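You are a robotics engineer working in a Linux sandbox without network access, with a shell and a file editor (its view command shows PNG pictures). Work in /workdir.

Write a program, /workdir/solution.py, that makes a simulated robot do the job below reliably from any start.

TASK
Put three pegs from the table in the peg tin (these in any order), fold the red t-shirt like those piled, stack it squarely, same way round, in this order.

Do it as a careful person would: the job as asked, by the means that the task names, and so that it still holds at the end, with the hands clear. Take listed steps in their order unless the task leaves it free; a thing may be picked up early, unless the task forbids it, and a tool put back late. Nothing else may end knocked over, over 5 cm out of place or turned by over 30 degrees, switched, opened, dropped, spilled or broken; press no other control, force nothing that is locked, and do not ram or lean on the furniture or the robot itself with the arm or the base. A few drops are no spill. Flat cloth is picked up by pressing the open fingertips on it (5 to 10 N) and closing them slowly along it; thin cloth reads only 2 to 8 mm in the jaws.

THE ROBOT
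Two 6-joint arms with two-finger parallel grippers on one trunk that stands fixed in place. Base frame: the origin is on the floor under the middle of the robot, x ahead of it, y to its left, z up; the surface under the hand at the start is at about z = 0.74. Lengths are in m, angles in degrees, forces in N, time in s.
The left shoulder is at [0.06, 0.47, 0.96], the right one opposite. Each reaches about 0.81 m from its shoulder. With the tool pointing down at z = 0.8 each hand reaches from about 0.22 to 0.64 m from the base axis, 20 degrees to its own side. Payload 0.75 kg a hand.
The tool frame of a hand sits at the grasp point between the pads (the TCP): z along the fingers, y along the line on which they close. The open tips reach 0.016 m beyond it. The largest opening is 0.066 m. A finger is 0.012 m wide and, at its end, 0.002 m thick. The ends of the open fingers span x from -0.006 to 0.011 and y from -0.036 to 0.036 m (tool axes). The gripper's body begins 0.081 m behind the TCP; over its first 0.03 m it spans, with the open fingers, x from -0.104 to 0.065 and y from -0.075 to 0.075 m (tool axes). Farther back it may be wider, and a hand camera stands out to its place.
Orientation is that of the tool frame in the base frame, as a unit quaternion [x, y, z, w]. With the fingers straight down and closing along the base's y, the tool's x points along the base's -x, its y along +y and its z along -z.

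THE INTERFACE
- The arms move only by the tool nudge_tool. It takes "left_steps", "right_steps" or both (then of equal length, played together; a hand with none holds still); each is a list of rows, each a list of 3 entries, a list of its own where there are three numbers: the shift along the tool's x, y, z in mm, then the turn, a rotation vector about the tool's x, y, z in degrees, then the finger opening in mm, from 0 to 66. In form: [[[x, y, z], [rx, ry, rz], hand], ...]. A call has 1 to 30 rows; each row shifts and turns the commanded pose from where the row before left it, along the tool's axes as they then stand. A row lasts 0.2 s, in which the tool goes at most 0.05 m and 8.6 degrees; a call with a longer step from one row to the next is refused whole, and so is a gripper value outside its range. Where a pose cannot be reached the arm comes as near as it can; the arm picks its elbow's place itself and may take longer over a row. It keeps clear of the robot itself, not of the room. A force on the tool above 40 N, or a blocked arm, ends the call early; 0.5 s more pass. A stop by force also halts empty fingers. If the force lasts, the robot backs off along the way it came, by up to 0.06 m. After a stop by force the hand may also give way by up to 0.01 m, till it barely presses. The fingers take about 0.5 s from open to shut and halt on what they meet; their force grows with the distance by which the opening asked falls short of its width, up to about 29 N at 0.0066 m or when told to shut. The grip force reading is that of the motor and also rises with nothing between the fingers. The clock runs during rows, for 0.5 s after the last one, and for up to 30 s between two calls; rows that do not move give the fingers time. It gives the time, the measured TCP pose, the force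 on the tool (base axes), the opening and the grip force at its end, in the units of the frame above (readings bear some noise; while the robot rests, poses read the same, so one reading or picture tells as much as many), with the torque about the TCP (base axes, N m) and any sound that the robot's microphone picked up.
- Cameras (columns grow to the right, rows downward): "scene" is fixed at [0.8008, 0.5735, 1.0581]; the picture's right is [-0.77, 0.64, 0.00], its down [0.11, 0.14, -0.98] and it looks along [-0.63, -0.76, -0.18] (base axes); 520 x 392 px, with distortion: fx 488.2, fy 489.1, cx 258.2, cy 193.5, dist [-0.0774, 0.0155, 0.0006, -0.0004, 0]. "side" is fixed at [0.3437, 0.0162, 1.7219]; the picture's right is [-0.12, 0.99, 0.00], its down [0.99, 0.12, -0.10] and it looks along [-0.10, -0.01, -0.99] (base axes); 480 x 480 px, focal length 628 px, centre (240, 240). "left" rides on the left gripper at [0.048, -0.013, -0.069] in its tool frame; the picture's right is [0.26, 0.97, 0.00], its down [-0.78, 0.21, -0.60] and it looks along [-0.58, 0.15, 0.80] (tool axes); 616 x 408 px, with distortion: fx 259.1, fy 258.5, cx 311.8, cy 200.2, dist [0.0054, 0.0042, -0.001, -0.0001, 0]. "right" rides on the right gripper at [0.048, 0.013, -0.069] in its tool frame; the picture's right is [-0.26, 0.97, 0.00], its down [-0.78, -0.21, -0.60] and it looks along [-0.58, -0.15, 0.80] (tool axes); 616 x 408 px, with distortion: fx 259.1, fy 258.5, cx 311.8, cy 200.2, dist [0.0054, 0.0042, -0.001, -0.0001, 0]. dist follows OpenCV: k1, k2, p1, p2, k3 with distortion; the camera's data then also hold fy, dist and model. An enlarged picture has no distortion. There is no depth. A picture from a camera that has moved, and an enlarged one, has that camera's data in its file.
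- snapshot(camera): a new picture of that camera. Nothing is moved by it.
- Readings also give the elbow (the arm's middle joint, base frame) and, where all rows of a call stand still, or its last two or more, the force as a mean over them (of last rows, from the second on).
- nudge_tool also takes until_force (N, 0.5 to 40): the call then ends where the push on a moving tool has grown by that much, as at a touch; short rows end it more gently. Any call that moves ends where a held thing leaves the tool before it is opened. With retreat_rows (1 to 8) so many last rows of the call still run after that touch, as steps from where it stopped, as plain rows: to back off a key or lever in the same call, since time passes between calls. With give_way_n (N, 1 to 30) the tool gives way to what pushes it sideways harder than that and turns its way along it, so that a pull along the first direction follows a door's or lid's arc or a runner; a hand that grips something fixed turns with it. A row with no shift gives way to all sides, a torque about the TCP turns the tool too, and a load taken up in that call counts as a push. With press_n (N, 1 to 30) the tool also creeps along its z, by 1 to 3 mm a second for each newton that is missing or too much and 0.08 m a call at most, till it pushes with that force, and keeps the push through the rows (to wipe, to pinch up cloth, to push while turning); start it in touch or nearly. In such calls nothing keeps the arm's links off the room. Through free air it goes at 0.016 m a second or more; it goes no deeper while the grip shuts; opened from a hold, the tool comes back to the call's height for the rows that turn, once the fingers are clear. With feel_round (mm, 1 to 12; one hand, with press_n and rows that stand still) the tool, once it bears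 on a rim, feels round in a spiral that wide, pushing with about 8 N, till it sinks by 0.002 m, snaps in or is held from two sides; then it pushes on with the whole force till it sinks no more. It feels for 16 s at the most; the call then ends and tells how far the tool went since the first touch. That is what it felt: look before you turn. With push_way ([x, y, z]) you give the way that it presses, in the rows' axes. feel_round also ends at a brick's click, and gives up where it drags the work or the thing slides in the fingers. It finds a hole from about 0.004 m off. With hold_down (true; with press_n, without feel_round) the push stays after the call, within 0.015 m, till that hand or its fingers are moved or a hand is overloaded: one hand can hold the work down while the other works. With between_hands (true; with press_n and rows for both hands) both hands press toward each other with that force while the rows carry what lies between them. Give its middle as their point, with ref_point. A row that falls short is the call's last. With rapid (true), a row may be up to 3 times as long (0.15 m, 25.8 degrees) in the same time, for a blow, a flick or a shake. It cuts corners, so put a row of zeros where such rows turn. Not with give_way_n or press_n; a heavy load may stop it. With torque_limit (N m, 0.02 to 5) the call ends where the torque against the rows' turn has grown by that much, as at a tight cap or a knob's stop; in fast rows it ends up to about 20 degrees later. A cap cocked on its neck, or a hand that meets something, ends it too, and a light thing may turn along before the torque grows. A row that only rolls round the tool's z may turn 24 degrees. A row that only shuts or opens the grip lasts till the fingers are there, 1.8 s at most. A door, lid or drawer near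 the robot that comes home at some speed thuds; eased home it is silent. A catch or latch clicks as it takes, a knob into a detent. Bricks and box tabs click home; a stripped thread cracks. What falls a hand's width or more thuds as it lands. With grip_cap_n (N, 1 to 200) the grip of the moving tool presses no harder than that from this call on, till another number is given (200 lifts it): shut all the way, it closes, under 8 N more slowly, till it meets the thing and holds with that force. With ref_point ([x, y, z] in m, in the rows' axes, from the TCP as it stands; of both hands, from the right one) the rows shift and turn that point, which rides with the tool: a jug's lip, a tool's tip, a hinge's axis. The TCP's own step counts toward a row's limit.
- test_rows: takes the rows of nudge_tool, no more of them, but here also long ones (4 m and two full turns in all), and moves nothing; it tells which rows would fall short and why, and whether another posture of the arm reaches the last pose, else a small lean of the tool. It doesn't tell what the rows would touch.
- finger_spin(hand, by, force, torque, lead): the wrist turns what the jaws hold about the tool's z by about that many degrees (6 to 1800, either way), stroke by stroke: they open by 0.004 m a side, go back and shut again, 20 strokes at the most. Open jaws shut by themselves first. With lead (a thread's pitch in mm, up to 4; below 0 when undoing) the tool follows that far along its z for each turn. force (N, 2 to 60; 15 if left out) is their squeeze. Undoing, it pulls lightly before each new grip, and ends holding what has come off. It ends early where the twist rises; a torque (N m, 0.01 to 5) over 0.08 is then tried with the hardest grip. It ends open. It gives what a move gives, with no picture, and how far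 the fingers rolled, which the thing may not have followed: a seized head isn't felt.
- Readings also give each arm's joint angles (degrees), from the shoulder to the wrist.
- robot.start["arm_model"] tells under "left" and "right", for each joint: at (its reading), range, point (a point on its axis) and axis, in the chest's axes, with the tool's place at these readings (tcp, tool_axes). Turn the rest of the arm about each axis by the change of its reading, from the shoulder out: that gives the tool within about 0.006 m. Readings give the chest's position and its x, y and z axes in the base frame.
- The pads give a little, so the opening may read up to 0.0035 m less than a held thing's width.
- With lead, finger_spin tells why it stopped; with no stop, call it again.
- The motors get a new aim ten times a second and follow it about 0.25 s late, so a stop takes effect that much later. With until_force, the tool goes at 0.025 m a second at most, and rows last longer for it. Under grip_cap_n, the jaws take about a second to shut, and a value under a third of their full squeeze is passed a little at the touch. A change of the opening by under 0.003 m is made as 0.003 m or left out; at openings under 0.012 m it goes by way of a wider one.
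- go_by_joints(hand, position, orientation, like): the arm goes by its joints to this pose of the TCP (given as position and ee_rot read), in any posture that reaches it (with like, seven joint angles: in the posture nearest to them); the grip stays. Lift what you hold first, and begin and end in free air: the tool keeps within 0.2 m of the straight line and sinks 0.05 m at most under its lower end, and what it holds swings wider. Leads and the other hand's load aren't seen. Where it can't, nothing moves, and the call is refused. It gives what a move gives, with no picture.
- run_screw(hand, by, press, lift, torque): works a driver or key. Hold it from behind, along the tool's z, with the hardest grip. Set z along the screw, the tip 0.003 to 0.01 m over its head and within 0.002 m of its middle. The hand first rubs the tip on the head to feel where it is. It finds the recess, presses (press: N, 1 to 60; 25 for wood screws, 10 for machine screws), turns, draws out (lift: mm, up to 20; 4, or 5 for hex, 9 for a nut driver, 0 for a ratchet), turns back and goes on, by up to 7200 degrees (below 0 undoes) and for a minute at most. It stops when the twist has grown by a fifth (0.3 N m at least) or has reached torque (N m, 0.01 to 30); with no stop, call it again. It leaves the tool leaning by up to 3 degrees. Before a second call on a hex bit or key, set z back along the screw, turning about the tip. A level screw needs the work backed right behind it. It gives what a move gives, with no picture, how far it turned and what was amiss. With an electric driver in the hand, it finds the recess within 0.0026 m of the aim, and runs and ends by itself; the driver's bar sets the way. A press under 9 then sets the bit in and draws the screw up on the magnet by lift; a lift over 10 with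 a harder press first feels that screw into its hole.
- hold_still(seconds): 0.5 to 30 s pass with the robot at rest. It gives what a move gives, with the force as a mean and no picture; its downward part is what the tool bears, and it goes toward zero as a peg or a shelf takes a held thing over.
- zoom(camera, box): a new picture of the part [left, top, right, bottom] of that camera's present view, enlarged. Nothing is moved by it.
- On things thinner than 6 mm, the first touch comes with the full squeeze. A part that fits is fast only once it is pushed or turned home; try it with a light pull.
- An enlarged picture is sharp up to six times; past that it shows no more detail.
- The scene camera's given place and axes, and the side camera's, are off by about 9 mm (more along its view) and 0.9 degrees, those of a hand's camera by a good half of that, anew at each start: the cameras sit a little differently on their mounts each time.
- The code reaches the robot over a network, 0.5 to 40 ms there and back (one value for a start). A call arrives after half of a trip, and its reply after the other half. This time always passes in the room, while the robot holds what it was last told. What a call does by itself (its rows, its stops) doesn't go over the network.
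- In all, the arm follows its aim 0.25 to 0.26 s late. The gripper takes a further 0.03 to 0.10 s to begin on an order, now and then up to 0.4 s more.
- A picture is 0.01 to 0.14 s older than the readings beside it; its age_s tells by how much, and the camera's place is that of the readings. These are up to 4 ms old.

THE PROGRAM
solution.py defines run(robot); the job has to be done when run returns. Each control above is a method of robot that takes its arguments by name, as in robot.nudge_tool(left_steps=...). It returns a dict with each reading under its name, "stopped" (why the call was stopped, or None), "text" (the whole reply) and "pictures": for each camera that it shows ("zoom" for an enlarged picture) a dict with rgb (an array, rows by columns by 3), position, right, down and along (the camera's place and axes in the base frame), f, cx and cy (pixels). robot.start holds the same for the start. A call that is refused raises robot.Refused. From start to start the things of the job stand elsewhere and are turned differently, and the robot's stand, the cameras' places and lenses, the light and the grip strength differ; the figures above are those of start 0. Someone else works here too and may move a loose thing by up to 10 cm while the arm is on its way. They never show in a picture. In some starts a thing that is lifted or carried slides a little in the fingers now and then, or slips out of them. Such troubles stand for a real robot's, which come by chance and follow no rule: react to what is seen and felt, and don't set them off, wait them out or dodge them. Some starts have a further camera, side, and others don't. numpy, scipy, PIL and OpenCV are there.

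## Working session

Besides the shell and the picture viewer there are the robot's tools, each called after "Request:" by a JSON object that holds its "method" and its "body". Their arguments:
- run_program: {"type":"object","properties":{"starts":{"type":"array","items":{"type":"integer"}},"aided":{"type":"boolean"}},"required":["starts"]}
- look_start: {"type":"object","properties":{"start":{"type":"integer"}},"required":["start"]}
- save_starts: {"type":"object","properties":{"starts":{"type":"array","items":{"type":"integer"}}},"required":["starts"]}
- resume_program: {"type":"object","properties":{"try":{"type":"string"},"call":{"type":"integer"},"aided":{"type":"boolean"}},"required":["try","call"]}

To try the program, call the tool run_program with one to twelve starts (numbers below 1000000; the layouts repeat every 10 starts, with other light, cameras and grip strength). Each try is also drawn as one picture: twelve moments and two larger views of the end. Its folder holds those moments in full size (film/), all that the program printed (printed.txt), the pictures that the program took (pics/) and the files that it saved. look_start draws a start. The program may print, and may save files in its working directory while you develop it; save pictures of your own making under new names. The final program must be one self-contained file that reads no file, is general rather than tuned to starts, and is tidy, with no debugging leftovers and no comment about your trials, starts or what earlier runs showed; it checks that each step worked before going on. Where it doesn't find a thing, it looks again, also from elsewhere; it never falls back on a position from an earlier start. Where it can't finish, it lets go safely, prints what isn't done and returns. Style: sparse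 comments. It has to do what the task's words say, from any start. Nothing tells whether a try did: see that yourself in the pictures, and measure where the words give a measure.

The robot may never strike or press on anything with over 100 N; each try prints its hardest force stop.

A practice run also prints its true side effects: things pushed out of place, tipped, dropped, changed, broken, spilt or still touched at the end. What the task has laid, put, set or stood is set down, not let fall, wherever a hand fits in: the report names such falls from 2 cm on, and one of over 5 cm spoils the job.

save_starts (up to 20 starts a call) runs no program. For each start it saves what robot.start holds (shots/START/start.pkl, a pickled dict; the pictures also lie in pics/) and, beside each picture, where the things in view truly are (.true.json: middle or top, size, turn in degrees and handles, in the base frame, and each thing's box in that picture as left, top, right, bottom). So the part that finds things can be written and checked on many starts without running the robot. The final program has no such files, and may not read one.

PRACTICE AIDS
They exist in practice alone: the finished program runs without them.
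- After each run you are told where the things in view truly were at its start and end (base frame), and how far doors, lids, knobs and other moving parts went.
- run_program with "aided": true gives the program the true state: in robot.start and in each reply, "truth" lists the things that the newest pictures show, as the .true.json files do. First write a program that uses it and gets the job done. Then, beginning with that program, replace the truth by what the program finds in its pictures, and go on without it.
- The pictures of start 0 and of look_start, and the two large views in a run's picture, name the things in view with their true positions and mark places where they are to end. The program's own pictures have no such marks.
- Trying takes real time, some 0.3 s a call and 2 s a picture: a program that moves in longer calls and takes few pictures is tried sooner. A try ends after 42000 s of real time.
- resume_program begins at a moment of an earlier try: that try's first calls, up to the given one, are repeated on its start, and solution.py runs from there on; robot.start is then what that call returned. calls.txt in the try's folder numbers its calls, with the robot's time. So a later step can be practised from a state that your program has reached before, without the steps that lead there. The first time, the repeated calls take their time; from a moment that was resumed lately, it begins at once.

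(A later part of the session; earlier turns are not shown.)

```bash
cd /workdir && cat src/b_vision.py
```

```text
# ---------------------------------------------------------------- pictures

CELL = 0.002
CORNER = np.array([0.92, 0.5])
ROWS, COLUMNS = 390, 650


def spot(cells):
    return CORNER - CELL * np.asarray(cells, float)


def cell(xy):
    return (CORNER - np.asarray(xy, float)) / CELL


SPOTS = spot(np.moveaxis(np.mgrid[:ROWS, :COLUMNS], 0, -1))


def disc(radius):
    return cv2.getStructuringElement(cv2.MORPH_ELLIPSE, (2 * radius + 1,) * 2)


def grow(mask, radius):
    step = cv2.dilate if radius > 0 else cv2.erode
    return step(mask.astype(np.uint8), disc(abs(radius))) > 0


def blur(image, sigma):
    return cv2.GaussianBlur(image.astype(np.float32), (0, 0), sigma)


def sample(image, xy):
    return ndimage.map_coordinates(image, np.moveaxis(cell(xy), -1, 0), order=1, mode="nearest")


def largest(mask):
    labels, count = ndimage.label(mask)
    return labels == 1 + np.bincount(labels[mask], minlength=count + 2)[1:].argmax()


class View:
    """A hand camera's picture, sorted into colours as they stand against the table's."""

    def __init__(self, picture, arm, reading):
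        self.arm, self.reading = arm, reading
        self.lens = np.array([[picture["f"], 0, picture["cx"]],
                              [0, picture.get("fy", picture["f"]), picture["cy"]], [0, 0, 1]])
        self.given = (np.array(picture["position"]), Rotation.from_matrix(
            np.array([picture["right"], picture["down"], picture["along"]]).T).as_matrix())
        self.offsets = np.zeros(6)
        self.settle()
        rgb = cv2.undistort(picture["rgb"], self.lens, np.array(picture.get("dist", [0.0] * 5)))
        self.grey = np.log(rgb.mean(2) + 6).astype(np.float32)
        red, green, blue = np.moveaxis(np.log(blur(rgb, 0.9) + 6), 2, 0)
        colour = np.dstack([red - green, green - blue, (red + green + blue) / 3])
        seen = self.flat(colour)[cell([0.8, 0])[0].astype(int):cell([0.22, 0])[0].astype(int)]
        seen = seen[::3, ::3].reshape(-1, 3)
        seen = seen[(seen[:, 2] > 4) & (seen[:, 2] < 5.45) & (norm(seen[:, :2] - [0.07, 0.14]) < 0.15)]
        wood = np.median(seen, 0) if len(seen) > 50 else np.array([0.07, 0.14, 5.0])
        warm, yellow, light = np.moveaxis(colour - wood, 2, 0)
        dull = (abs(warm) < 0.25) & (abs(yellow + 0.08) < 0.25)
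        self.clear = ~grow(grow((light < -2) | dull & (light < -0.85), -3), 7)
        self.red = (warm - yellow > 0.3) & (yellow < 0.12)
        self.blue = (warm + yellow < -0.5) & (warm < -0.12)
        self.yellow = (yellow - warm > 0.19) & (yellow > 0.15)
        self.stacked = self.red | self.yellow
        self.tin = dull & (warm + yellow < -0.085) & (warm < -0.02)
        self.wood = (abs(warm) < 0.07) & (abs(yellow) < 0.11) & (abs(light) < 0.7) & ~self.tin

    def settle(self):
        """Puts the camera where the offsets say it is."""
        turn, shift = self.arm.bend(*self.reading)
        tool, mount = turn @ self.reading[1], self.arm.offsets[6:]
        self.place = turn @ self.given[0] + shift + tool @ mount[3:] + self.offsets[3:]
        self.axes = spin(self.offsets[:3] + tool @ mount[:3]) @ turn @ self.given[1]

    def flat(self, image, z=TABLE):
        """The image as it falls on the level plane at that height."""
        plane = np.array([[0, -CELL, CORNER[0]], [-CELL, 0, CORNER[1]], [0, 0, z]])
        plane[:, 2] -= self.place
        out = cv2.warpPerspective(image.astype(np.float32), self.lens @ self.axes.T @ plane,
                                  (COLUMNS, ROWS), flags=cv2.INTER_LINEAR | cv2.WARP_INVERSE_MAP)
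        out[SPOTS @ self.axes[:2, 2] < self.place @ self.axes[:, 2] - z * self.axes[2, 2] + 0.01] = 0
        return out

    def shows(self, mask, z=TABLE):
        steep = norm(SPOTS - self.place[:2]) < 2.2 * (self.place[2] - z)
        return (self.flat(mask, z) > 0.98) & steep

    def rays(self, xy):
        return (np.c_[xy, np.full(len(xy), TABLE)] - self.place) @ self.axes

    def hits(self, rays):
        """Where the rays meet the table, and how that moves with the arm's and the view's offsets."""
        rays = rays @ self.axes.T
        rays *= (TABLE - self.place[2]) / rays[:, 2:]
        slide = np.eye(3)[:2] - rays[:, :2, None] / rays[:, 2, None, None] * [0, 0, 1]
        change = np.concatenate([np.cross(rays[:, None], slide), slide], 2)
        points, axes = self.arm.joints(*self.reading)
        joints = np.c_[axes, np.cross(axes, self.place - points)].T
        return (self.place + rays)[:, :2], change @ np.c_[joints, np.kron(np.eye(2), self.reading[1]), np.eye(6)]

    def grain(self, sigma):
        mask = self.shows(grow(grow(self.wood, 1), -4) & self.clear).astype(np.float32)
        grey = self.flat(self.grey) * mask
        fine, coarse = (blur(grey, s) / (blur(mask, s) + 1e-4) for s in (sigma, 4 * sigma))
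        return (fine - coarse) * mask, mask


def match_grain(first, second, search, size=64):
    """Patches of the table in two views: their spots in each, and how sharply they agree."""
    def product(image, patch):
        return cv2.matchTemplate(image, patch, cv2.TM_CCORR)

    shared = cv2.blur(first[1] * second[1], (size, size))
    second = [np.pad(image, search) for image in second]
    shifts = np.moveaxis(np.mgrid[-search:search + 1, -search:search + 1], 0, -1).reshape(-1, 2)
    found = []
    for row in range(0, ROWS - size, size * 2 // 3):
        for col in range(0, COLUMNS - size, size * 2 // 3):
            if shared[row + size // 2, col + size // 2] < 0.4:
                continue
            a, a_mask = (image[row:row + size, col:col + size] for image in first)
            b, b_mask = (image[row:row + size + 2 * search, col:col + size + 2 * search] for image in second)
            score = product(b, a) / np.sqrt(np.maximum(product(b * b, a_mask) * product(b_mask, a * a), 1e-9))
            score = np.where(product(b_mask, a_mask) > 0.3 * size * size, score, 0).ravel()
            best, peak = shifts[score.argmax()], min(score.max(), 1)
            if peak < 0.55 or abs(best[0]) == search:
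                continue
            weight = np.exp((score - score.max()) / (0.05 * (1.05 - peak)))
            weight /= weight.sum()
            mean = weight @ shifts
            spread = (shifts - mean).T * weight @ (shifts - mean) + 0.15 * np.eye(2)
            spread[1, 1] += 4 * search ** 2 * (abs(best[1]) == search)
            y, x = best + search
            middle = np.argwhere(a_mask * b_mask[y:y + size, x:x + size]).mean(0) + [row, col]
            found.append((spot(middle), spot(middle + mean), np.linalg.cholesky(np.linalg.inv(spread)).T / CELL))
    return [np.array(column) for column in zip(*found)]


def calibrate(arms, views):
    """Finds the arms' offsets under which the table looks alike in all views; True if it does."""
    spread = np.r_[np.tile(np.r_[np.radians([0.7, 0.4, 0.4, 2, 2, 2.5, 0.4, 0.4, 0.4]), [0.0035] * 3], 2),
                   np.tile(np.r_[np.radians([0.12] * 3), [0.0006] * 3], len(views))]
    index = [np.r_[12 * arms.index(v.arm) + np.arange(12), 24 + 6 * k + np.arange(6)] for k, v in enumerate(views)]
    offsets = np.concatenate([thing.offsets for thing in arms + views])
    for sigma, search in ((2.2, 26), (1.6, 16), (1.1, 9), (0.8, 5)):
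        grains = [view.grain(sigma) for view in views]
        pairs = [(i, j, match_grain(grains[i], grains[j], search)) for i in range(len(views)) for j in range(i)]
        pairs = [(i, j, views[i].rays(m[0]), views[j].rays(m[1]), m[2]) for i, j, m in pairs if m]
        for tolerance in (12, 8, 6, 4, 3, 2, 2, 2):
            normal, slope, misses = np.diag(spread ** -2), offsets / spread ** 2, []
            for i, j, rays_i, rays_j, sharpness in pairs:
                (a, by_a), (b, by_b) = views[i].hits(rays_i), views[j].hits(rays_j)
                miss = np.einsum("nab,nb->na", sharpness, a - b)
                change = np.zeros((len(miss), 2, len(offsets)))
                change[..., index[i]] += sharpness @ by_a
                change[..., index[j]] -= sharpness @ by_b
                change = change.reshape(-1, len(offsets))
                weighted = change.T * np.repeat(0.25 / (1 + (norm(miss) / tolerance) ** 2), 2)
                normal += weighted @ change
                slope += weighted @ miss.ravel()
                misses.extend(norm(miss))
            offsets = offsets - np.linalg.solve(normal, slope)
            parts = np.split(offsets, np.r_[12, 24 + 6 * np.arange(len(views))])
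            for thing, part in zip(arms + views, parts):
                thing.offsets = part
            for view in views:
                view.settle()
    return len(misses) > 60 and np.percentile(misses, 75) < 1.0


def share(views, colour, z):
    """For each cell at that height: which share of the views that see it show the colour; and how many do."""
    seen = [view.shows(view.clear, z) for view in views]
    count = np.sum(seen, 0)
    shown = np.sum([view.flat(getattr(view, colour), z) * s for view, s in zip(views, seen)], 0)
    return (shown / np.maximum(count, 1)).astype(np.float32), count


def lattice(length, width, step):
    u, v = (np.linspace(-side / 2, side / 2, int(round(side / step)) + 1) for side in (length, width))
    return np.stack(np.meshgrid(u, v), -1).reshape(-1, 2)


def box_depth(points, length, width, rounding=0.0):
    """How far inside a box with round corners the points lie; below 0 outside."""
    over = abs(points) - [length / 2 - rounding, width / 2 - rounding]
    return rounding - norm(np.maximum(over, 0)) - np.minimum(over.max(-1), 0)


def refine(evidence, points, weights, place, reach=0.006):
    """The place near this one where the weighted points gather most evidence, and how much."""
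    scale = np.array([reach, reach, np.degrees(reach / norm(points).max())])
    best = minimize(lambda d: -weights @ sample(evidence, to_table(place + d * scale, points)), np.zeros(3),
                    method="Nelder-Mead",
                    options={"initial_simplex": np.r_[np.zeros((1, 3)), np.eye(3)], "xatol": 0.05, "fatol": 1})
    return place + best.x * scale, -best.fun


def search(evidence, points, weights, angles, allowed, shrink=2):
    """The same, among all the allowed cells and the angles."""
    small = blur(evidence, shrink / 2)[::shrink, ::shrink]
    half = int(norm(points).max() / CELL / shrink) + 2
    best = -np.inf, None
    for angle in angles:
        kernel = np.zeros((2 * half + 1,) * 2, np.float32)
        at = np.rint(half - to_table([0, 0, angle], points) / CELL / shrink).astype(int)
        np.add.at(kernel, tuple(at.T), weights)
        score = cv2.filter2D(small, -1, kernel, borderType=cv2.BORDER_CONSTANT)
        score[~allowed[::shrink, ::shrink]] = -1e9
        if score.max() > best[0]:
            best = score.max(), np.r_[spot(shrink * np.array(np.unravel_index(score.argmax(), score.shape))), angle]
    return refine(blur(evidence, 0.8), points, weights, best[1], CELL * shrink)


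def contrast(inside, outside):
    return inside / inside.sum() - outside / outside.sum()


# ---------------------------------------------------------------- things

PEG = np.array([0.08, 0.018, 0.016])
TIN = np.array([0.138, 0.108, 0.04])
TIN_FLOOR = TABLE + 0.004


def filled(xy):
    return cv2.fillPoly(np.zeros((ROWS, COLUMNS), np.uint8), [np.int32(np.rint(cell(xy)[:, ::-1]))], 1) > 0


def distance_to(mask):
    return cv2.distanceTransform(np.uint8(~mask), cv2.DIST_L2, 5) * CELL


def find_table(views):
    wood = largest(grow(share(views, "wood", TABLE)[0] > 0.55, -5))
    table = np.ones_like(wood)
    for axis in (0, 1):
        lines = np.ma.array(SPOTS[..., axis], mask=~wood)
        low, high = np.ma.median(lines.min(axis)), np.ma.median(lines.max(axis))
        table &= (SPOTS[..., axis] > low - 0.014) & (SPOTS[..., axis] < high + 0.014)
    return table


def find_pegs(views, tin, area, near=None):
    """The places of the pegs that lie in the area, outside the tin."""
    blue, _ = share(views, "blue", TABLE + 0.7 * PEG[2])
    evidence = np.maximum(2 * blue - 1, 0) * area * (box_depth(to_thing(tin, SPOTS), *TIN[:2]) < 0)
    wood = np.maximum(share(views, "wood", TABLE)[0], blue)
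    allowed = area if near is None else area & (norm(SPOTS - near[:2]) < 0.025)
    points = lattice(0.11, 0.046, 0.002)
    depth = box_depth(points, *PEG[:2])
    weights = contrast(depth > 0, depth < -0.003)
    pegs = []
    while allowed.any() and len(pegs) < (6 if near is None else 1):
        place, score = search(evidence, points, weights, range(0, 180, 12), allowed)
        if score < 0.42:
            break
        if near is not None or sample(wood, to_table(place, points[depth < -0.008])).mean() > 0.55:
            pegs.append(place)
        evidence[box_depth(to_thing(place, SPOTS), *PEG[:2]) > -0.004] = 0
    return pegs


def find_tin(views, area):
    """The tin's place by its colour, then by the bright line of its rim; None if it isn't seen."""
    z = TABLE + TIN[2]
    tin, count = share(views, "tin", z)
    wood, _ = share(views, "wood", z)
    points = lattice(0.19, 0.16, 0.004)
    depth = box_depth(points, *TIN[:2], 0.012)
    place, score = search(tin - wood, points, contrast(depth > 0, depth < 0), range(0, 180, 10), area, 3)
    if score < 0.6:
        return None
    seen = [view.shows(view.clear, z) for view in views]
    greys = [view.flat(view.grey, z) for view in views]
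    ridge = sum(np.clip(blur(g, 0.7) - blur(g, 2.5), -0.12, 0.12) * grow(s, -3) for g, s in zip(greys, seen))
    points = lattice(0.15, 0.12, 0.001)
    points = points[abs(box_depth(points, *TIN[:2], 0.012) - 0.001) < 0.0006]
    place, _ = search(ridge / np.maximum(count, 1), points, np.ones(len(points)) / len(points),
                      place[2] + np.arange(-12, 13, 2), norm(SPOTS - place[:2]) < 0.025, 1)
    return place


def tin_stays(before, now, tin):
    """Compares two views from one place: False if bare table shows where the tin was."""
    z = TABLE + TIN[2]
    was = grow(before.shows(before.tin & before.clear, z), -2) & (box_depth(to_thing(tin, SPOTS), *TIN[:2]) > -0.04)
    return (was & now.shows(now.wood & now.clear, z)).sum() < 0.06 * was.sum()


def bounds(mask):
    """The place (with the angle along its length), length and width of the least box round the mask."""
    middle, size, angle = cv2.minAreaRect(np.float32(SPOTS[mask]))
    return np.r_[middle, angle + 90 * (size[1] > size[0])], max(size) + CELL, min(size) + CELL


class Pile:
    """The pile of folded shirts: its place, its size, the height of its top and the colour of that."""

    def __init__(self, mask, z):
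        self.place, self.length, self.width = bounds(mask)
        self.z, self.colour = z, "yellow"

    @property
    def mask(self):
        return box_depth(to_thing(self.place, SPOTS), self.length, self.width) > 0

    def follow(self, views):
        """Finds the pile again near its last place; False if it isn't seen there."""
        part, _ = share(views, self.colour, self.z - 0.008 * (self.colour == "yellow"))
        points = lattice(self.length + 0.04, self.width + 0.04, 0.004)
        depth = box_depth(points, self.length, self.width)
        place, score = search(blur(part > 0.7, 1.5), points, contrast((depth > 0) & (depth < 0.02), depth < 0),
                              self.place[2] + np.arange(-32, 33, 4), norm(SPOTS - self.place[:2]) < 0.18)
        if score > 0.4:
            self.place = place
        return score > 0.4


def outline(views, colour, area, z, level=0.7):
    return largest(grow(grow((share(views, colour, z)[0] > level) & area, -2), 2))


def agreed_height(views, colour, area, heights):
    """The height at which the views agree best on the outline of the coloured thing."""
    def doubt(z):
        part, _ = share(views, colour, z)
        return (part * (1 - part))[area].sum()
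    return min(heights, key=doubt)


def find_pile(views, area):
    """The top shirt of the pile, with the angle toward its collar; None if it isn't seen."""
    rough = outline(views, "yellow", area, TABLE + 0.03)
    if rough.sum() * CELL ** 2 < 0.025:
        return None
    around = grow(rough, 20)
    z = agreed_height(views, "yellow", around, TABLE + np.arange(0.01, 0.08, 0.004))
    top = outline(views, "yellow", around, z)
    pile = Pile(top, z + 0.008)
    if top.sum() * CELL ** 2 < 0.85 * pile.length * pile.width or not pile.follow(views):
        return None
    along, across = np.moveaxis(to_thing(pile.place, SPOTS), -1, 0)
    seams = []
    for view in views:
        grey = view.flat(view.grey, pile.z)
        seen = grow(view.shows(view.clear & view.yellow, pile.z), -4) & (abs(across) < 0.3 * pile.width)
        lines = (blur(grey, 0.7) - blur(grey, 2)) ** 2
        ends = [lines[seen & (end * along > 0.25 * pile.length)] for end in (1, -1)]
        if min(map(len, ends)) > 300:
            seams.append(np.log(ends[0].mean() / ends[1].mean()))
    if not seams:
        return None
    pile.place[2] = wrap(pile.place[2] + 180 * (np.mean(seams) < 0))
    return pile
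```

```bash
cd /workdir && cat src/c_pegs.py
```

```text
# ---------------------------------------------------------------- the table's things

TOUR = [{"left": (0.26, 0.15, 1.07, 0, -8), "right": (0.26, -0.15, 1.07, 0, -8)},
        {"left": (0.33, 0.28, 1.00, -65, 0), "right": (0.30, -0.42, 1.04, 0, -15)},
        {"left": (0.47, 0.16, 1.00, -90, 5), "right": (0.46, -0.36, 1.03, 60, 0)},
        {"left": (0.42, 0.12, 0.95, -30, 0), "right": (0.40, -0.20, 1.00, -45, 0)},
        {"left": (0.30, 0.24, 1.08, -30, -12), "right": (0.42, -0.26, 1.03, 15, -18)}]
OVERVIEW = {"left": (0.27, 0.11, 1.07, 0, -8), "right": (0.27, -0.23, 1.07, 0, -8)}


class Room:
    """The robot and what it knows of the table."""

    def __init__(self, robot):
        self.body = Body(robot)
        self.table = self.pile = self.pile_home = self.tin = self.tin_view = self.tin_home = None
        self.pegs = []
        self.skew = np.zeros(3)

    def survey(self):
        body = self.body
        body.move(leg(grip=dict.fromkeys(HANDS, OPEN), rows=2))
        views = body.look()
        for shift in (0, 0.06, -0.03):
            for stop in TOUR:
                body.move(leg({h: pose((x + shift, y), z - abs(shift), yaw, lean)
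                               for h, (x, y, z, yaw, lean) in stop.items()}, dict.fromkeys(HANDS, OPEN)))
                views += body.look()
            if calibrate(list(body.arm.values()), views):
                self.table = find_table(views)
                self.pile = find_pile(views, self.table)
                self.tin = find_tin(views, self.table)
                if self.pile is not None and self.tin is not None:
                    self.pegs = find_pegs(views, self.tin, self.free())
                    return
            views = views[-4:]
        raise GiveUp("the tin and the pile weren't found")

    def free(self):
        return self.table & ~grow(self.pile.mask, 9)

    def lookout(self, hand, xy, turn=0.0):
        """A pose from which the hand's camera sees that spot between the open fingers."""
        arm = self.body.arm[hand]
        yaw = arm.heading(xy) + turn
        for back in np.arange(0.1, 0.6, 0.03):
            lean = np.clip(np.degrees(np.arctan2(back, 0.33)) - 32, -15, 20)
            p = pose(xy[:2] - back * way(yaw), TABLE + 0.28, yaw, lean)
            p[0] = max(p[0], 0.25)
            if arm.reaches(p):
                break
        return p

    def stand_by(self, xy):
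        """A pose for the left hand from which it watches the right one work."""
        place = np.array([0.3 + 0.4 * max(xy[0] - 0.3, 0), max(xy[1] + 0.3, 0.17)])
        return pose(place, TABLE + 0.3, bearing(xy[:2] - place), 0)

    def look_from(self, poses):
        self.body.travel(poses, {h: OPEN for h in poses if self.body.grip[h] > 0})
        return self.body.look()

    def update_tin(self, views):
        tin = find_tin(views, self.table & (norm(SPOTS - self.tin[:2]) < 0.16))
        if tin is not None:
            self.tin = np.r_[tin[:2], wrap(tin[2], self.tin[2], 180)]
        return tin is not None

    def seek_tin(self):
        views = []
        for turn in (0, -40, 40):
            before = self.tin
            views += self.look_from({"right": self.lookout("right", self.tin, turn), "left": self.stand_by(self.tin)})
            self.tin_view = views[-2]
            if self.update_tin(views) and (norm(self.tin[:2] - before[:2]) < 0.02 or turn):
                return views
        self.survey()
        return views

    # ------------------------------------------------------------ pegs

    def stow_pegs(self, count=3):
        self.seek_tin()
        spare = max(len(self.pegs) - count, 0)
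        slots, missed, checked = [], [], False
        for _ in range(6 * count):
            if not self.pegs or len(slots) >= count and len(self.pegs) <= spare:
                if checked:
                    break
                self.seek_pegs(thorough=len(slots) < count)
                checked = True
                continue
            peg = min(self.pegs, key=lambda p: (sum(norm(p[:2] - m[:2]) < 0.03 for m in missed),
                                                -self.finger_room(p), norm(p[:2] - self.tin[:2])))
            self.pegs = [p for p in self.pegs if p is not peg]
            held, checked = self.pick_peg(peg, self.peg_slot(slots)[0]), False
            if held is None or not self.place_peg(held, slots):
                missed.append(peg)
                self.seek_pegs()
                self.pegs = [p for p in self.pegs if sum(norm(p[:2] - m[:2]) < 0.03 for m in missed) < 4]
        return len(slots) >= count and len(self.pegs) <= spare or checked and not self.pegs and bool(missed)

    def seek_pegs(self, thorough=False):
        views = self.seek_tin()
        for stop in TOUR if thorough else [OVERVIEW]:
            views += self.look_from({h: pose((x, y), z, yaw, lean) for h, (x, y, z, yaw, lean) in stop.items()})
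        self.pegs = find_pegs(views, self.tin, self.free())

    def finger_room(self, peg):
        fingers = to_table(peg, [[0, 0.02], [0, -0.02]])
        gaps = [-box_depth(to_thing(p, fingers), *PEG[:2]).max() for p in self.pegs if p is not peg]
        return min(gaps + [-box_depth(to_thing(self.tin, fingers), *TIN[:2]).max() - 0.01, 0.015])

    def peg_slot(self, taken):
        """The best pose to let a peg go in, and its place in the tin, beside those taken."""
        arm, inner = self.body.arm["right"], TIN[:2] - 0.01
        body = lattice(PEG[0], PEG[1], 0.018)
        best = -np.inf, None, None
        for angle in range(0, 360, 15):
            yaw = wrap(self.tin[2] + angle)
            least = arm.leaning(self.tin[:2] - 0.02 * way(yaw), TIN_FLOOR + 0.01, yaw)
            if least is None or abs(wrap(yaw - arm.heading(self.tin))) > 100:
                continue
            for xy in lattice(0.048, 0.048, 0.008):
                slot = np.r_[xy, angle]
                points = to_table(slot, body)
                score = min(box_depth(points, *inner).min(), 0.012)
                for other in taken:
                    score -= 0.3 * max(box_depth(to_thing(other, points), *PEG[:2]).max() + 0.004, 0)
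                    score -= 0.3 * max(0.022 - norm(other[:2] - xy), 0)
                if len(taken) < 2:
                    score += 0.15 * min(abs(to_thing(slot, [0, 0])[1]), 0.021)
                if score < best[0]:
                    continue
                p = arm.leaning(to_table(self.tin, xy), TIN_FLOOR + 0.01, yaw, norm(least[4:]))
                if p is not None:
                    lean = norm(p[4:])
                    back = 0.028 * np.tan(np.radians(lean)) + 0.01
                    fingers = to_table(slot, [[-back, 0.024], [-back, -0.024], [0.01, 0.024], [0.01, -0.024]])
                    score += min(box_depth(fingers, *inner).min() - 0.004, 0) - 0.0002 * lean
                    if score > best[0]:
                        best = score, p, slot
        if best[1] is None:
            raise GiveUp("the tin is out of reach")
        return best[1:]

    def peg_grip(self, peg, lean):
        """A clear pose to take the peg in, leaning as nearly as may be as it will over the tin."""
        arm = self.body.arm["right"]
        yaw = wrap(peg[2], arm.heading(peg), 180)
        leans = [t * way(yaw) for t in (25, 15) if t < lean + 5] + [(0, 0)]
        for tilt in leans + [(-10, 0), (-20, 0), (-30, 0)]:
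            p = np.r_[peg[:2], TABLE, yaw, tilt]
            p[4:] = arm.eased(p - [0.008, 0, 0, 0, 0, 0])[4:]
            p[2] += 0.005 + abs(to_thing([0, 0, yaw], p[4:])) @ [0.00014, 0.00022]
            lower = p - [0.008, 0, 0.01, 0, 0, 0]
            if arm.reaches(p) and self.body.can(leg({"right": raised(lower, TABLE + 0.1)}), leg({"right": lower})):
                return p
        return None

    def pick_peg(self, peg, slot):
        """Takes the peg up; gives the lean that it is held with, or None."""
        body = self.body
        if body.aim("right")[2] < TABLE + 0.09:
            body.move(leg({"right": raised(body.aim("right"), TABLE + 0.1)}))
        grip = self.peg_grip(peg, norm(slot[4:]))
        if grip is None:
            return None
        body.travel({"right": raised(grip, TABLE + 0.07), "left": self.stand_by(self.tin)}, {"right": OPEN})
        for look in range(5):
            seen = find_pegs(body.look(["right"]), self.tin, self.free(), peg)
            if not seen or abs(wrap(seen[0][2] - grip[3], 0, 180)) > 25 or look == 4:
                return None
            peg, before = seen[0], peg
            grip = np.r_[peg[:2], grip[2], wrap(peg[2], grip[3], 180), grip[4:]]
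            if look and norm(peg[:2] - before[:2]) < 0.005:
                break
            body.move(leg({"right": raised(grip, TABLE + 0.055)}, rows=2))
        grip += body.lag("right")
        arrived = body.move(leg({"right": grip + 0.024 * UP}, {"right": 36}, rows=2),
                            leg({"right": grip}, speed=0.05))
        if arrived and body.at("right")[2] < TABLE + 0.016:
            body.move(leg(grip={"right": 0}, rows=3), leg(rows=2), leg({"right": grip + 0.04 * UP}, speed=0.1))
            if 0.009 < body.width("right") < 0.026:
                return grip[4:] @ way(grip[3])
            body.move(leg({"right": grip + 0.004 * UP}, speed=0.1))
        body.move(leg(grip={"right": 36}))
        return None

    def place_peg(self, lean, slots):
        body = self.body
        for _ in range(3):
            goal, slot = self.peg_slot(slots)
            droop = PEG[0] / 2 * np.sin(np.radians(abs(norm(goal[4:]) - lean)))
            over = raised(goal, TABLE + TIN[2] + 0.035 + droop)
            way_there = np.linspace(body.aim("right"), over, 20)
            blocked = ((box_depth(to_thing(self.tin, way_there[:, :2]), *TIN[:2]) > -0.075)
                       | (sample(distance_to(self.pile.mask), way_there[:, :2]) < 0.075))
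            rise = way_there[max(blocked.argmax() - 1, 0)]
            low = max(body.aim("right")[2], TABLE + 0.04 + droop * blocked.argmax() / 20)
            body.move(leg({"right": raised(rise, low), "left": self.stand_by(self.tin)}),
                      leg({"right": raised(rise, over[2] + 0.01)}))
            if body.width("right") < 0.009 or tin_stays(self.tin_view, *body.look(["left"]), self.tin):
                break
            self.seek_tin()
        else:
            goal, slot = self.peg_slot(slots)
            over = raised(goal, over[2])
        body.move(leg({"right": over + 0.01 * UP}), leg({"right": over - 0.012 * UP}))
        if body.width("right") < 0.009:
            body.move(leg(grip={"right": 36}))
            return False
        goal = goal + 0.7 * droop * UP + body.lag("right")
        body.move(leg({"right": goal}, speed=0.06))
        body.move(leg(grip={"right": 1000 * body.width("right") + 9}), leg(rows=1),
                  leg({"right": raised(goal, TABLE + 0.11)}, speed=0.12))
        slots.append(slot)
        return True

    # ------------------------------------------------------------ the tin

    def tin_room(self, taken):
        """For each spot, the gap that the tin would leave there to what is taken."""
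        half = int(norm(TIN[:2]) / 2 / CELL) + 1
        offsets = CELL * np.moveaxis(np.mgrid[-half:half + 1, -half:half + 1], 0, -1)
        shape = box_depth(to_thing([0, 0, self.tin[2]], offsets), *TIN[:2], 0.012) > 0
        return distance_to(cv2.dilate(np.uint8(taken), np.uint8(shape)) > 0)

    def park_tin(self, area):
        """Slides the tin out of that area."""
        for _ in range(3):
            self.seek_tin()
            room = self.tin_room(area)
            if sample(room, self.tin[None, :2])[0] > 0:
                return
            if self.tin_home is None:
                self.tin_home = self.tin
            cost = (norm(SPOTS - self.tin[:2]) + 3 * np.maximum(self.body.arm["right"].radius(SPOTS) - 0.66, 0)
                    + 30 * np.maximum(0.012 - room, 0)
                    + 10 * np.maximum(0.045 - self.tin_room(self.pile.mask), 0)
                    + 50 * np.maximum(0.02 - self.tin_room(~self.table), 0))
            self.slide_tin(np.r_[spot(np.unravel_index(cost.argmin(), cost.shape)), self.tin[2]], self.pile.mask)

    def return_tin(self):
        for _ in range(4):
            if self.tin_home is None:
                break
            views = self.seek_tin()
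            taken = self.pile.mask | outline(views, "red", self.table, TABLE + 0.02)
            if norm(self.tin[:2] - self.tin_home[:2]) < 0.02 and abs(self.tin_home[2] - self.tin[2]) < 12:
                self.tin_home = None
            elif sample(self.tin_room(taken), self.tin_home[None, :2])[0] > 0:
                self.slide_tin(self.tin_home, taken)
            else:
                break
        return self.tin_home is None

    def slide_tin(self, goal, taken):
        body, arm = self.body, self.body.arm["right"]
        room = self.tin_room(taken)

        def route_cost(via):
            points = np.r_[np.linspace(self.tin[:2], via, 15), np.linspace(via, goal[:2], 15)]
            return (norm(via - self.tin[:2]) + norm(goal[:2] - via) + 0.1 * arm.radius(via)
                    + 20 * np.maximum(0.025 - sample(room, points), 0).mean())

        middle = (self.tin + goal) / 2
        route = [self.tin, np.r_[min(middle[:2] + lattice(0.24, 0.24, 0.02), key=route_cost), middle[2]], goal]
        grips = []
        for wall in (0, 90, 180, 270):
            out = TIN[wall % 180 // 90] / 2 - 0.002
            for along in (0, 0.015, -0.015, 0.03, -0.03):
                xy = to_table([0, 0, wall], [out, along])
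                yaw = wrap(self.tin[2] + wall + 90, arm.heading(self.tin), 180) - self.tin[2]
                for lean in range(0, 42, 4):
                    poses = [pose(to_table(p, xy), TABLE + TIN[2] - 0.016, p[2] + yaw, lean) for p in route]
                    if all(arm.reaches(p) for p in poses):
                        grips.append((lean + 150 * abs(along), poses))
                        break
        if not grips:
            raise GiveUp("the tin can't be reached to move it")
        first, via, last = min(grips, key=lambda g: g[0])[1]
        body.travel({"right": first + 0.04 * UP}, {"right": OPEN})
        before = self.tin
        if not tin_stays(self.tin_view, *body.look(["left"]), self.tin):
            return
        first = first + body.lag("right") + 0.004 * UP
        if body.move(leg({"right": first + 0.03 * UP}, {"right": 30}, rows=2), leg({"right": first}, speed=0.06)):
            body.move(leg(grip={"right": 0}, rows=3), leg(rows=2))
            if 0.001 < body.width("right") < 0.012:
                if body.move(leg({"right": via + 0.003 * UP}, speed=0.12), leg({"right": last + 0.003 * UP}, speed=0.12),
                             leg({"right": last})):
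                    self.tin = goal
                else:
                    self.tin = np.r_[body.at("right")[:2] + before[:2] - first[:2], before[2]]
        body.move(leg(grip={"right": 24}), leg({"right": raised(body.aim("right"), TABLE + 0.1)}, speed=0.12))

    # ------------------------------------------------------------ the pile

    def seek_pile(self):
        pile, views = self.pile, []
        for turn in (-35, 35, 0, -60):
            views += self.look_from({"right": self.lookout("right", pile.place, turn), "left": self.stand_by(pile.place)})
            if len(views) > 2 and pile.follow(views):
                return views
        raise GiveUp("the pile wasn't found again")

    def pile_lane(self, goal):
        """The area that the pile and the pushing hand take up on their way there."""
        corners = lattice(self.pile.length + 0.04, self.pile.width + 0.08, 0.05)
        points = np.concatenate([to_table(place, corners) for place in (self.pile.place, goal)])
        return filled(cv2.convexHull(np.float32(points))[:, 0])

    def pushes(self, places, step):
        """Pushes from the places, as rows of side, length and turn; where each ends; and its cost."""
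        strokes = np.mgrid[0:360:90, step:0.58:step, -24:25:4].reshape(3, -1).T
        side, length, turn = strokes[(abs(strokes[:, 2]) <= 220 * strokes[:, 1])
                                     & ((strokes[:, 0] % 180 > 0) | (strokes[:, 1] < 0.22))].T
        xy, angle = places[..., None, :2], places[..., None, 2]
        ends = np.concatenate([xy + length[:, None] * way(angle + side + turn / 2), (angle + turn)[..., None]], -1)
        depth = np.where(side % 180, self.pile.width, self.pile.length)[:, None] / 2
        first, last = way(angle + side), way(angle + side + turn)
        stretch = np.min([np.maximum(arm.radius(xy - (depth + back) * first), arm.radius(ends[..., :2] - (depth + back) * last))
                          for arm in self.body.arm.values() for back in (0.03, 0.09)], 0)
        awkward = ((stretch > 0.585) | ((xy - (depth + 0.03) * first)[..., 0] < BASE_EDGE)
                   | (ends[..., 0] < BASE_EDGE + 0.06))
        return np.c_[side, length, turn], ends, 0.2 + length + 1.2 * length ** 2 + 0.0003 * abs(turn) / length + 10 * awkward

    def push_poses(self, start, stroke, room):
        """A hand and its poses for that push, the first just short of the pile; None if neither can."""
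        pile, (side, length, turn) = self.pile, stroke
        tips = np.array([-(pile.width if side % 180 else pile.length) / 2 - 0.009, -0.009 * np.radians(turn) / length])
        places = [np.r_[start[:2] + t * length * way(start[2] + side + t * turn / 2), start[2] + side + t * turn]
                  for t in np.linspace(0, 1, 7)]
        taken = np.r_[to_thing([0, 0, side], lattice(pile.length, pile.width, 0.03)),
                      lattice(0.03, 0.08, 0.015) + tips - [0.025, 0]]
        gaps = [sample(room, to_table(place, taken)).min() for place in places]
        if gaps[0] <= 0 or min(gaps) < min(0.008, gaps[0] - 0.002):
            return None
        route = [np.r_[to_table(place, tips - [0.02 * (k == 0), 0]), place[2]] for k, place in enumerate(places)]
        for lean in (22, 16, 28, 34, 10, 5, 0):
            for hand in HANDS[::-1]:
                arm = self.body.arm[hand]
                for roll in (0, 180):
                    roll = wrap(route[0][2] + roll, arm.heading(route[0])) - route[0][2]
                    poses = [pose(p, TABLE + 0.009, p[2] + roll, lean, p[2]) for p in route]
                    if all(arm.reaches(p) and p[4] <= base_lean(p) for p in poses):
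                        return hand, poses
        return None

    def plan_push(self, start, goal, tolerance, room):
        """The first of one or two pushes that bring the pile nearer the goal: its end, hand and poses."""
        def miss(places, length=0.0):
            return 0.25 * np.maximum(norm((places - goal) / tolerance) - 0.6, 0) + 2 * np.maximum(length - 0.2, 0)

        strokes, ends, cost = self.pushes(start, 0.01)
        strokes, ends, cost = strokes[cost < 5], ends[cost < 5], cost[cost < 5]
        seconds, later, more = self.pushes(ends, 0.015)
        cost += np.minimum(miss(ends, strokes[:, 1]), (more + miss(later, seconds[:, 1])).min(1))
        for k in np.argsort(cost)[:400]:
            push = cost[k] < miss(start) and self.push_poses(start, strokes[k], room)
            if push:
                return ends[k], *push
        return None

    def slide_pile(self, goal, tolerance, taken=False):
        """Pushes the pile to the goal with open fingertips; gives how many tolerances off it is left."""
        body, pile = self.body, self.pile
        room = distance_to(taken | (box_depth(to_thing(self.tin, SPOTS), *TIN[:2]) > 0))
        for _ in range(7):
            push = self.plan_push(pile.place - self.skew, goal - self.skew, tolerance, room)
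            if push is None:
                break
            if self.pile_home is None:
                self.pile_home = pile.place
            end, hand, poses = push
            other = HANDS[hand == "left"]
            body.travel({hand: poses[0] + 0.02 * UP, other: pose((0.3, 0.3 * SIDE[other]), 1.05, 0)},
                        {hand: OPEN}, TABLE + 0.12)
            body.move(leg({hand: poses[0] + body.lag(hand)}, speed=0.08))
            for part in (poses[1:2], poses[2:4], poses[4:]):
                if not body.move(*[leg({hand: p + body.lag(hand)}, speed=0.1) for p in part]):
                    break
            here, back = body.aim(hand), np.r_[-0.02 * unit((poses[-1] - poses[-2])[:2]), 0.01, 0, 0, 0]
            body.move(leg({hand: here + back}, speed=0.1), leg({hand: here + 2 * back + 0.09 * UP}))
            pile.place = end + self.skew
            self.seek_pile()
            self.skew[2] = np.clip(pile.place[2] - end[2], -6, 6)
        return norm((pile.place - goal) / tolerance)

    def return_pile(self):
        return self.pile_home is None or self.slide_pile(self.pile_home, np.array([0.015, 0.015, 9])) < 2.5
```

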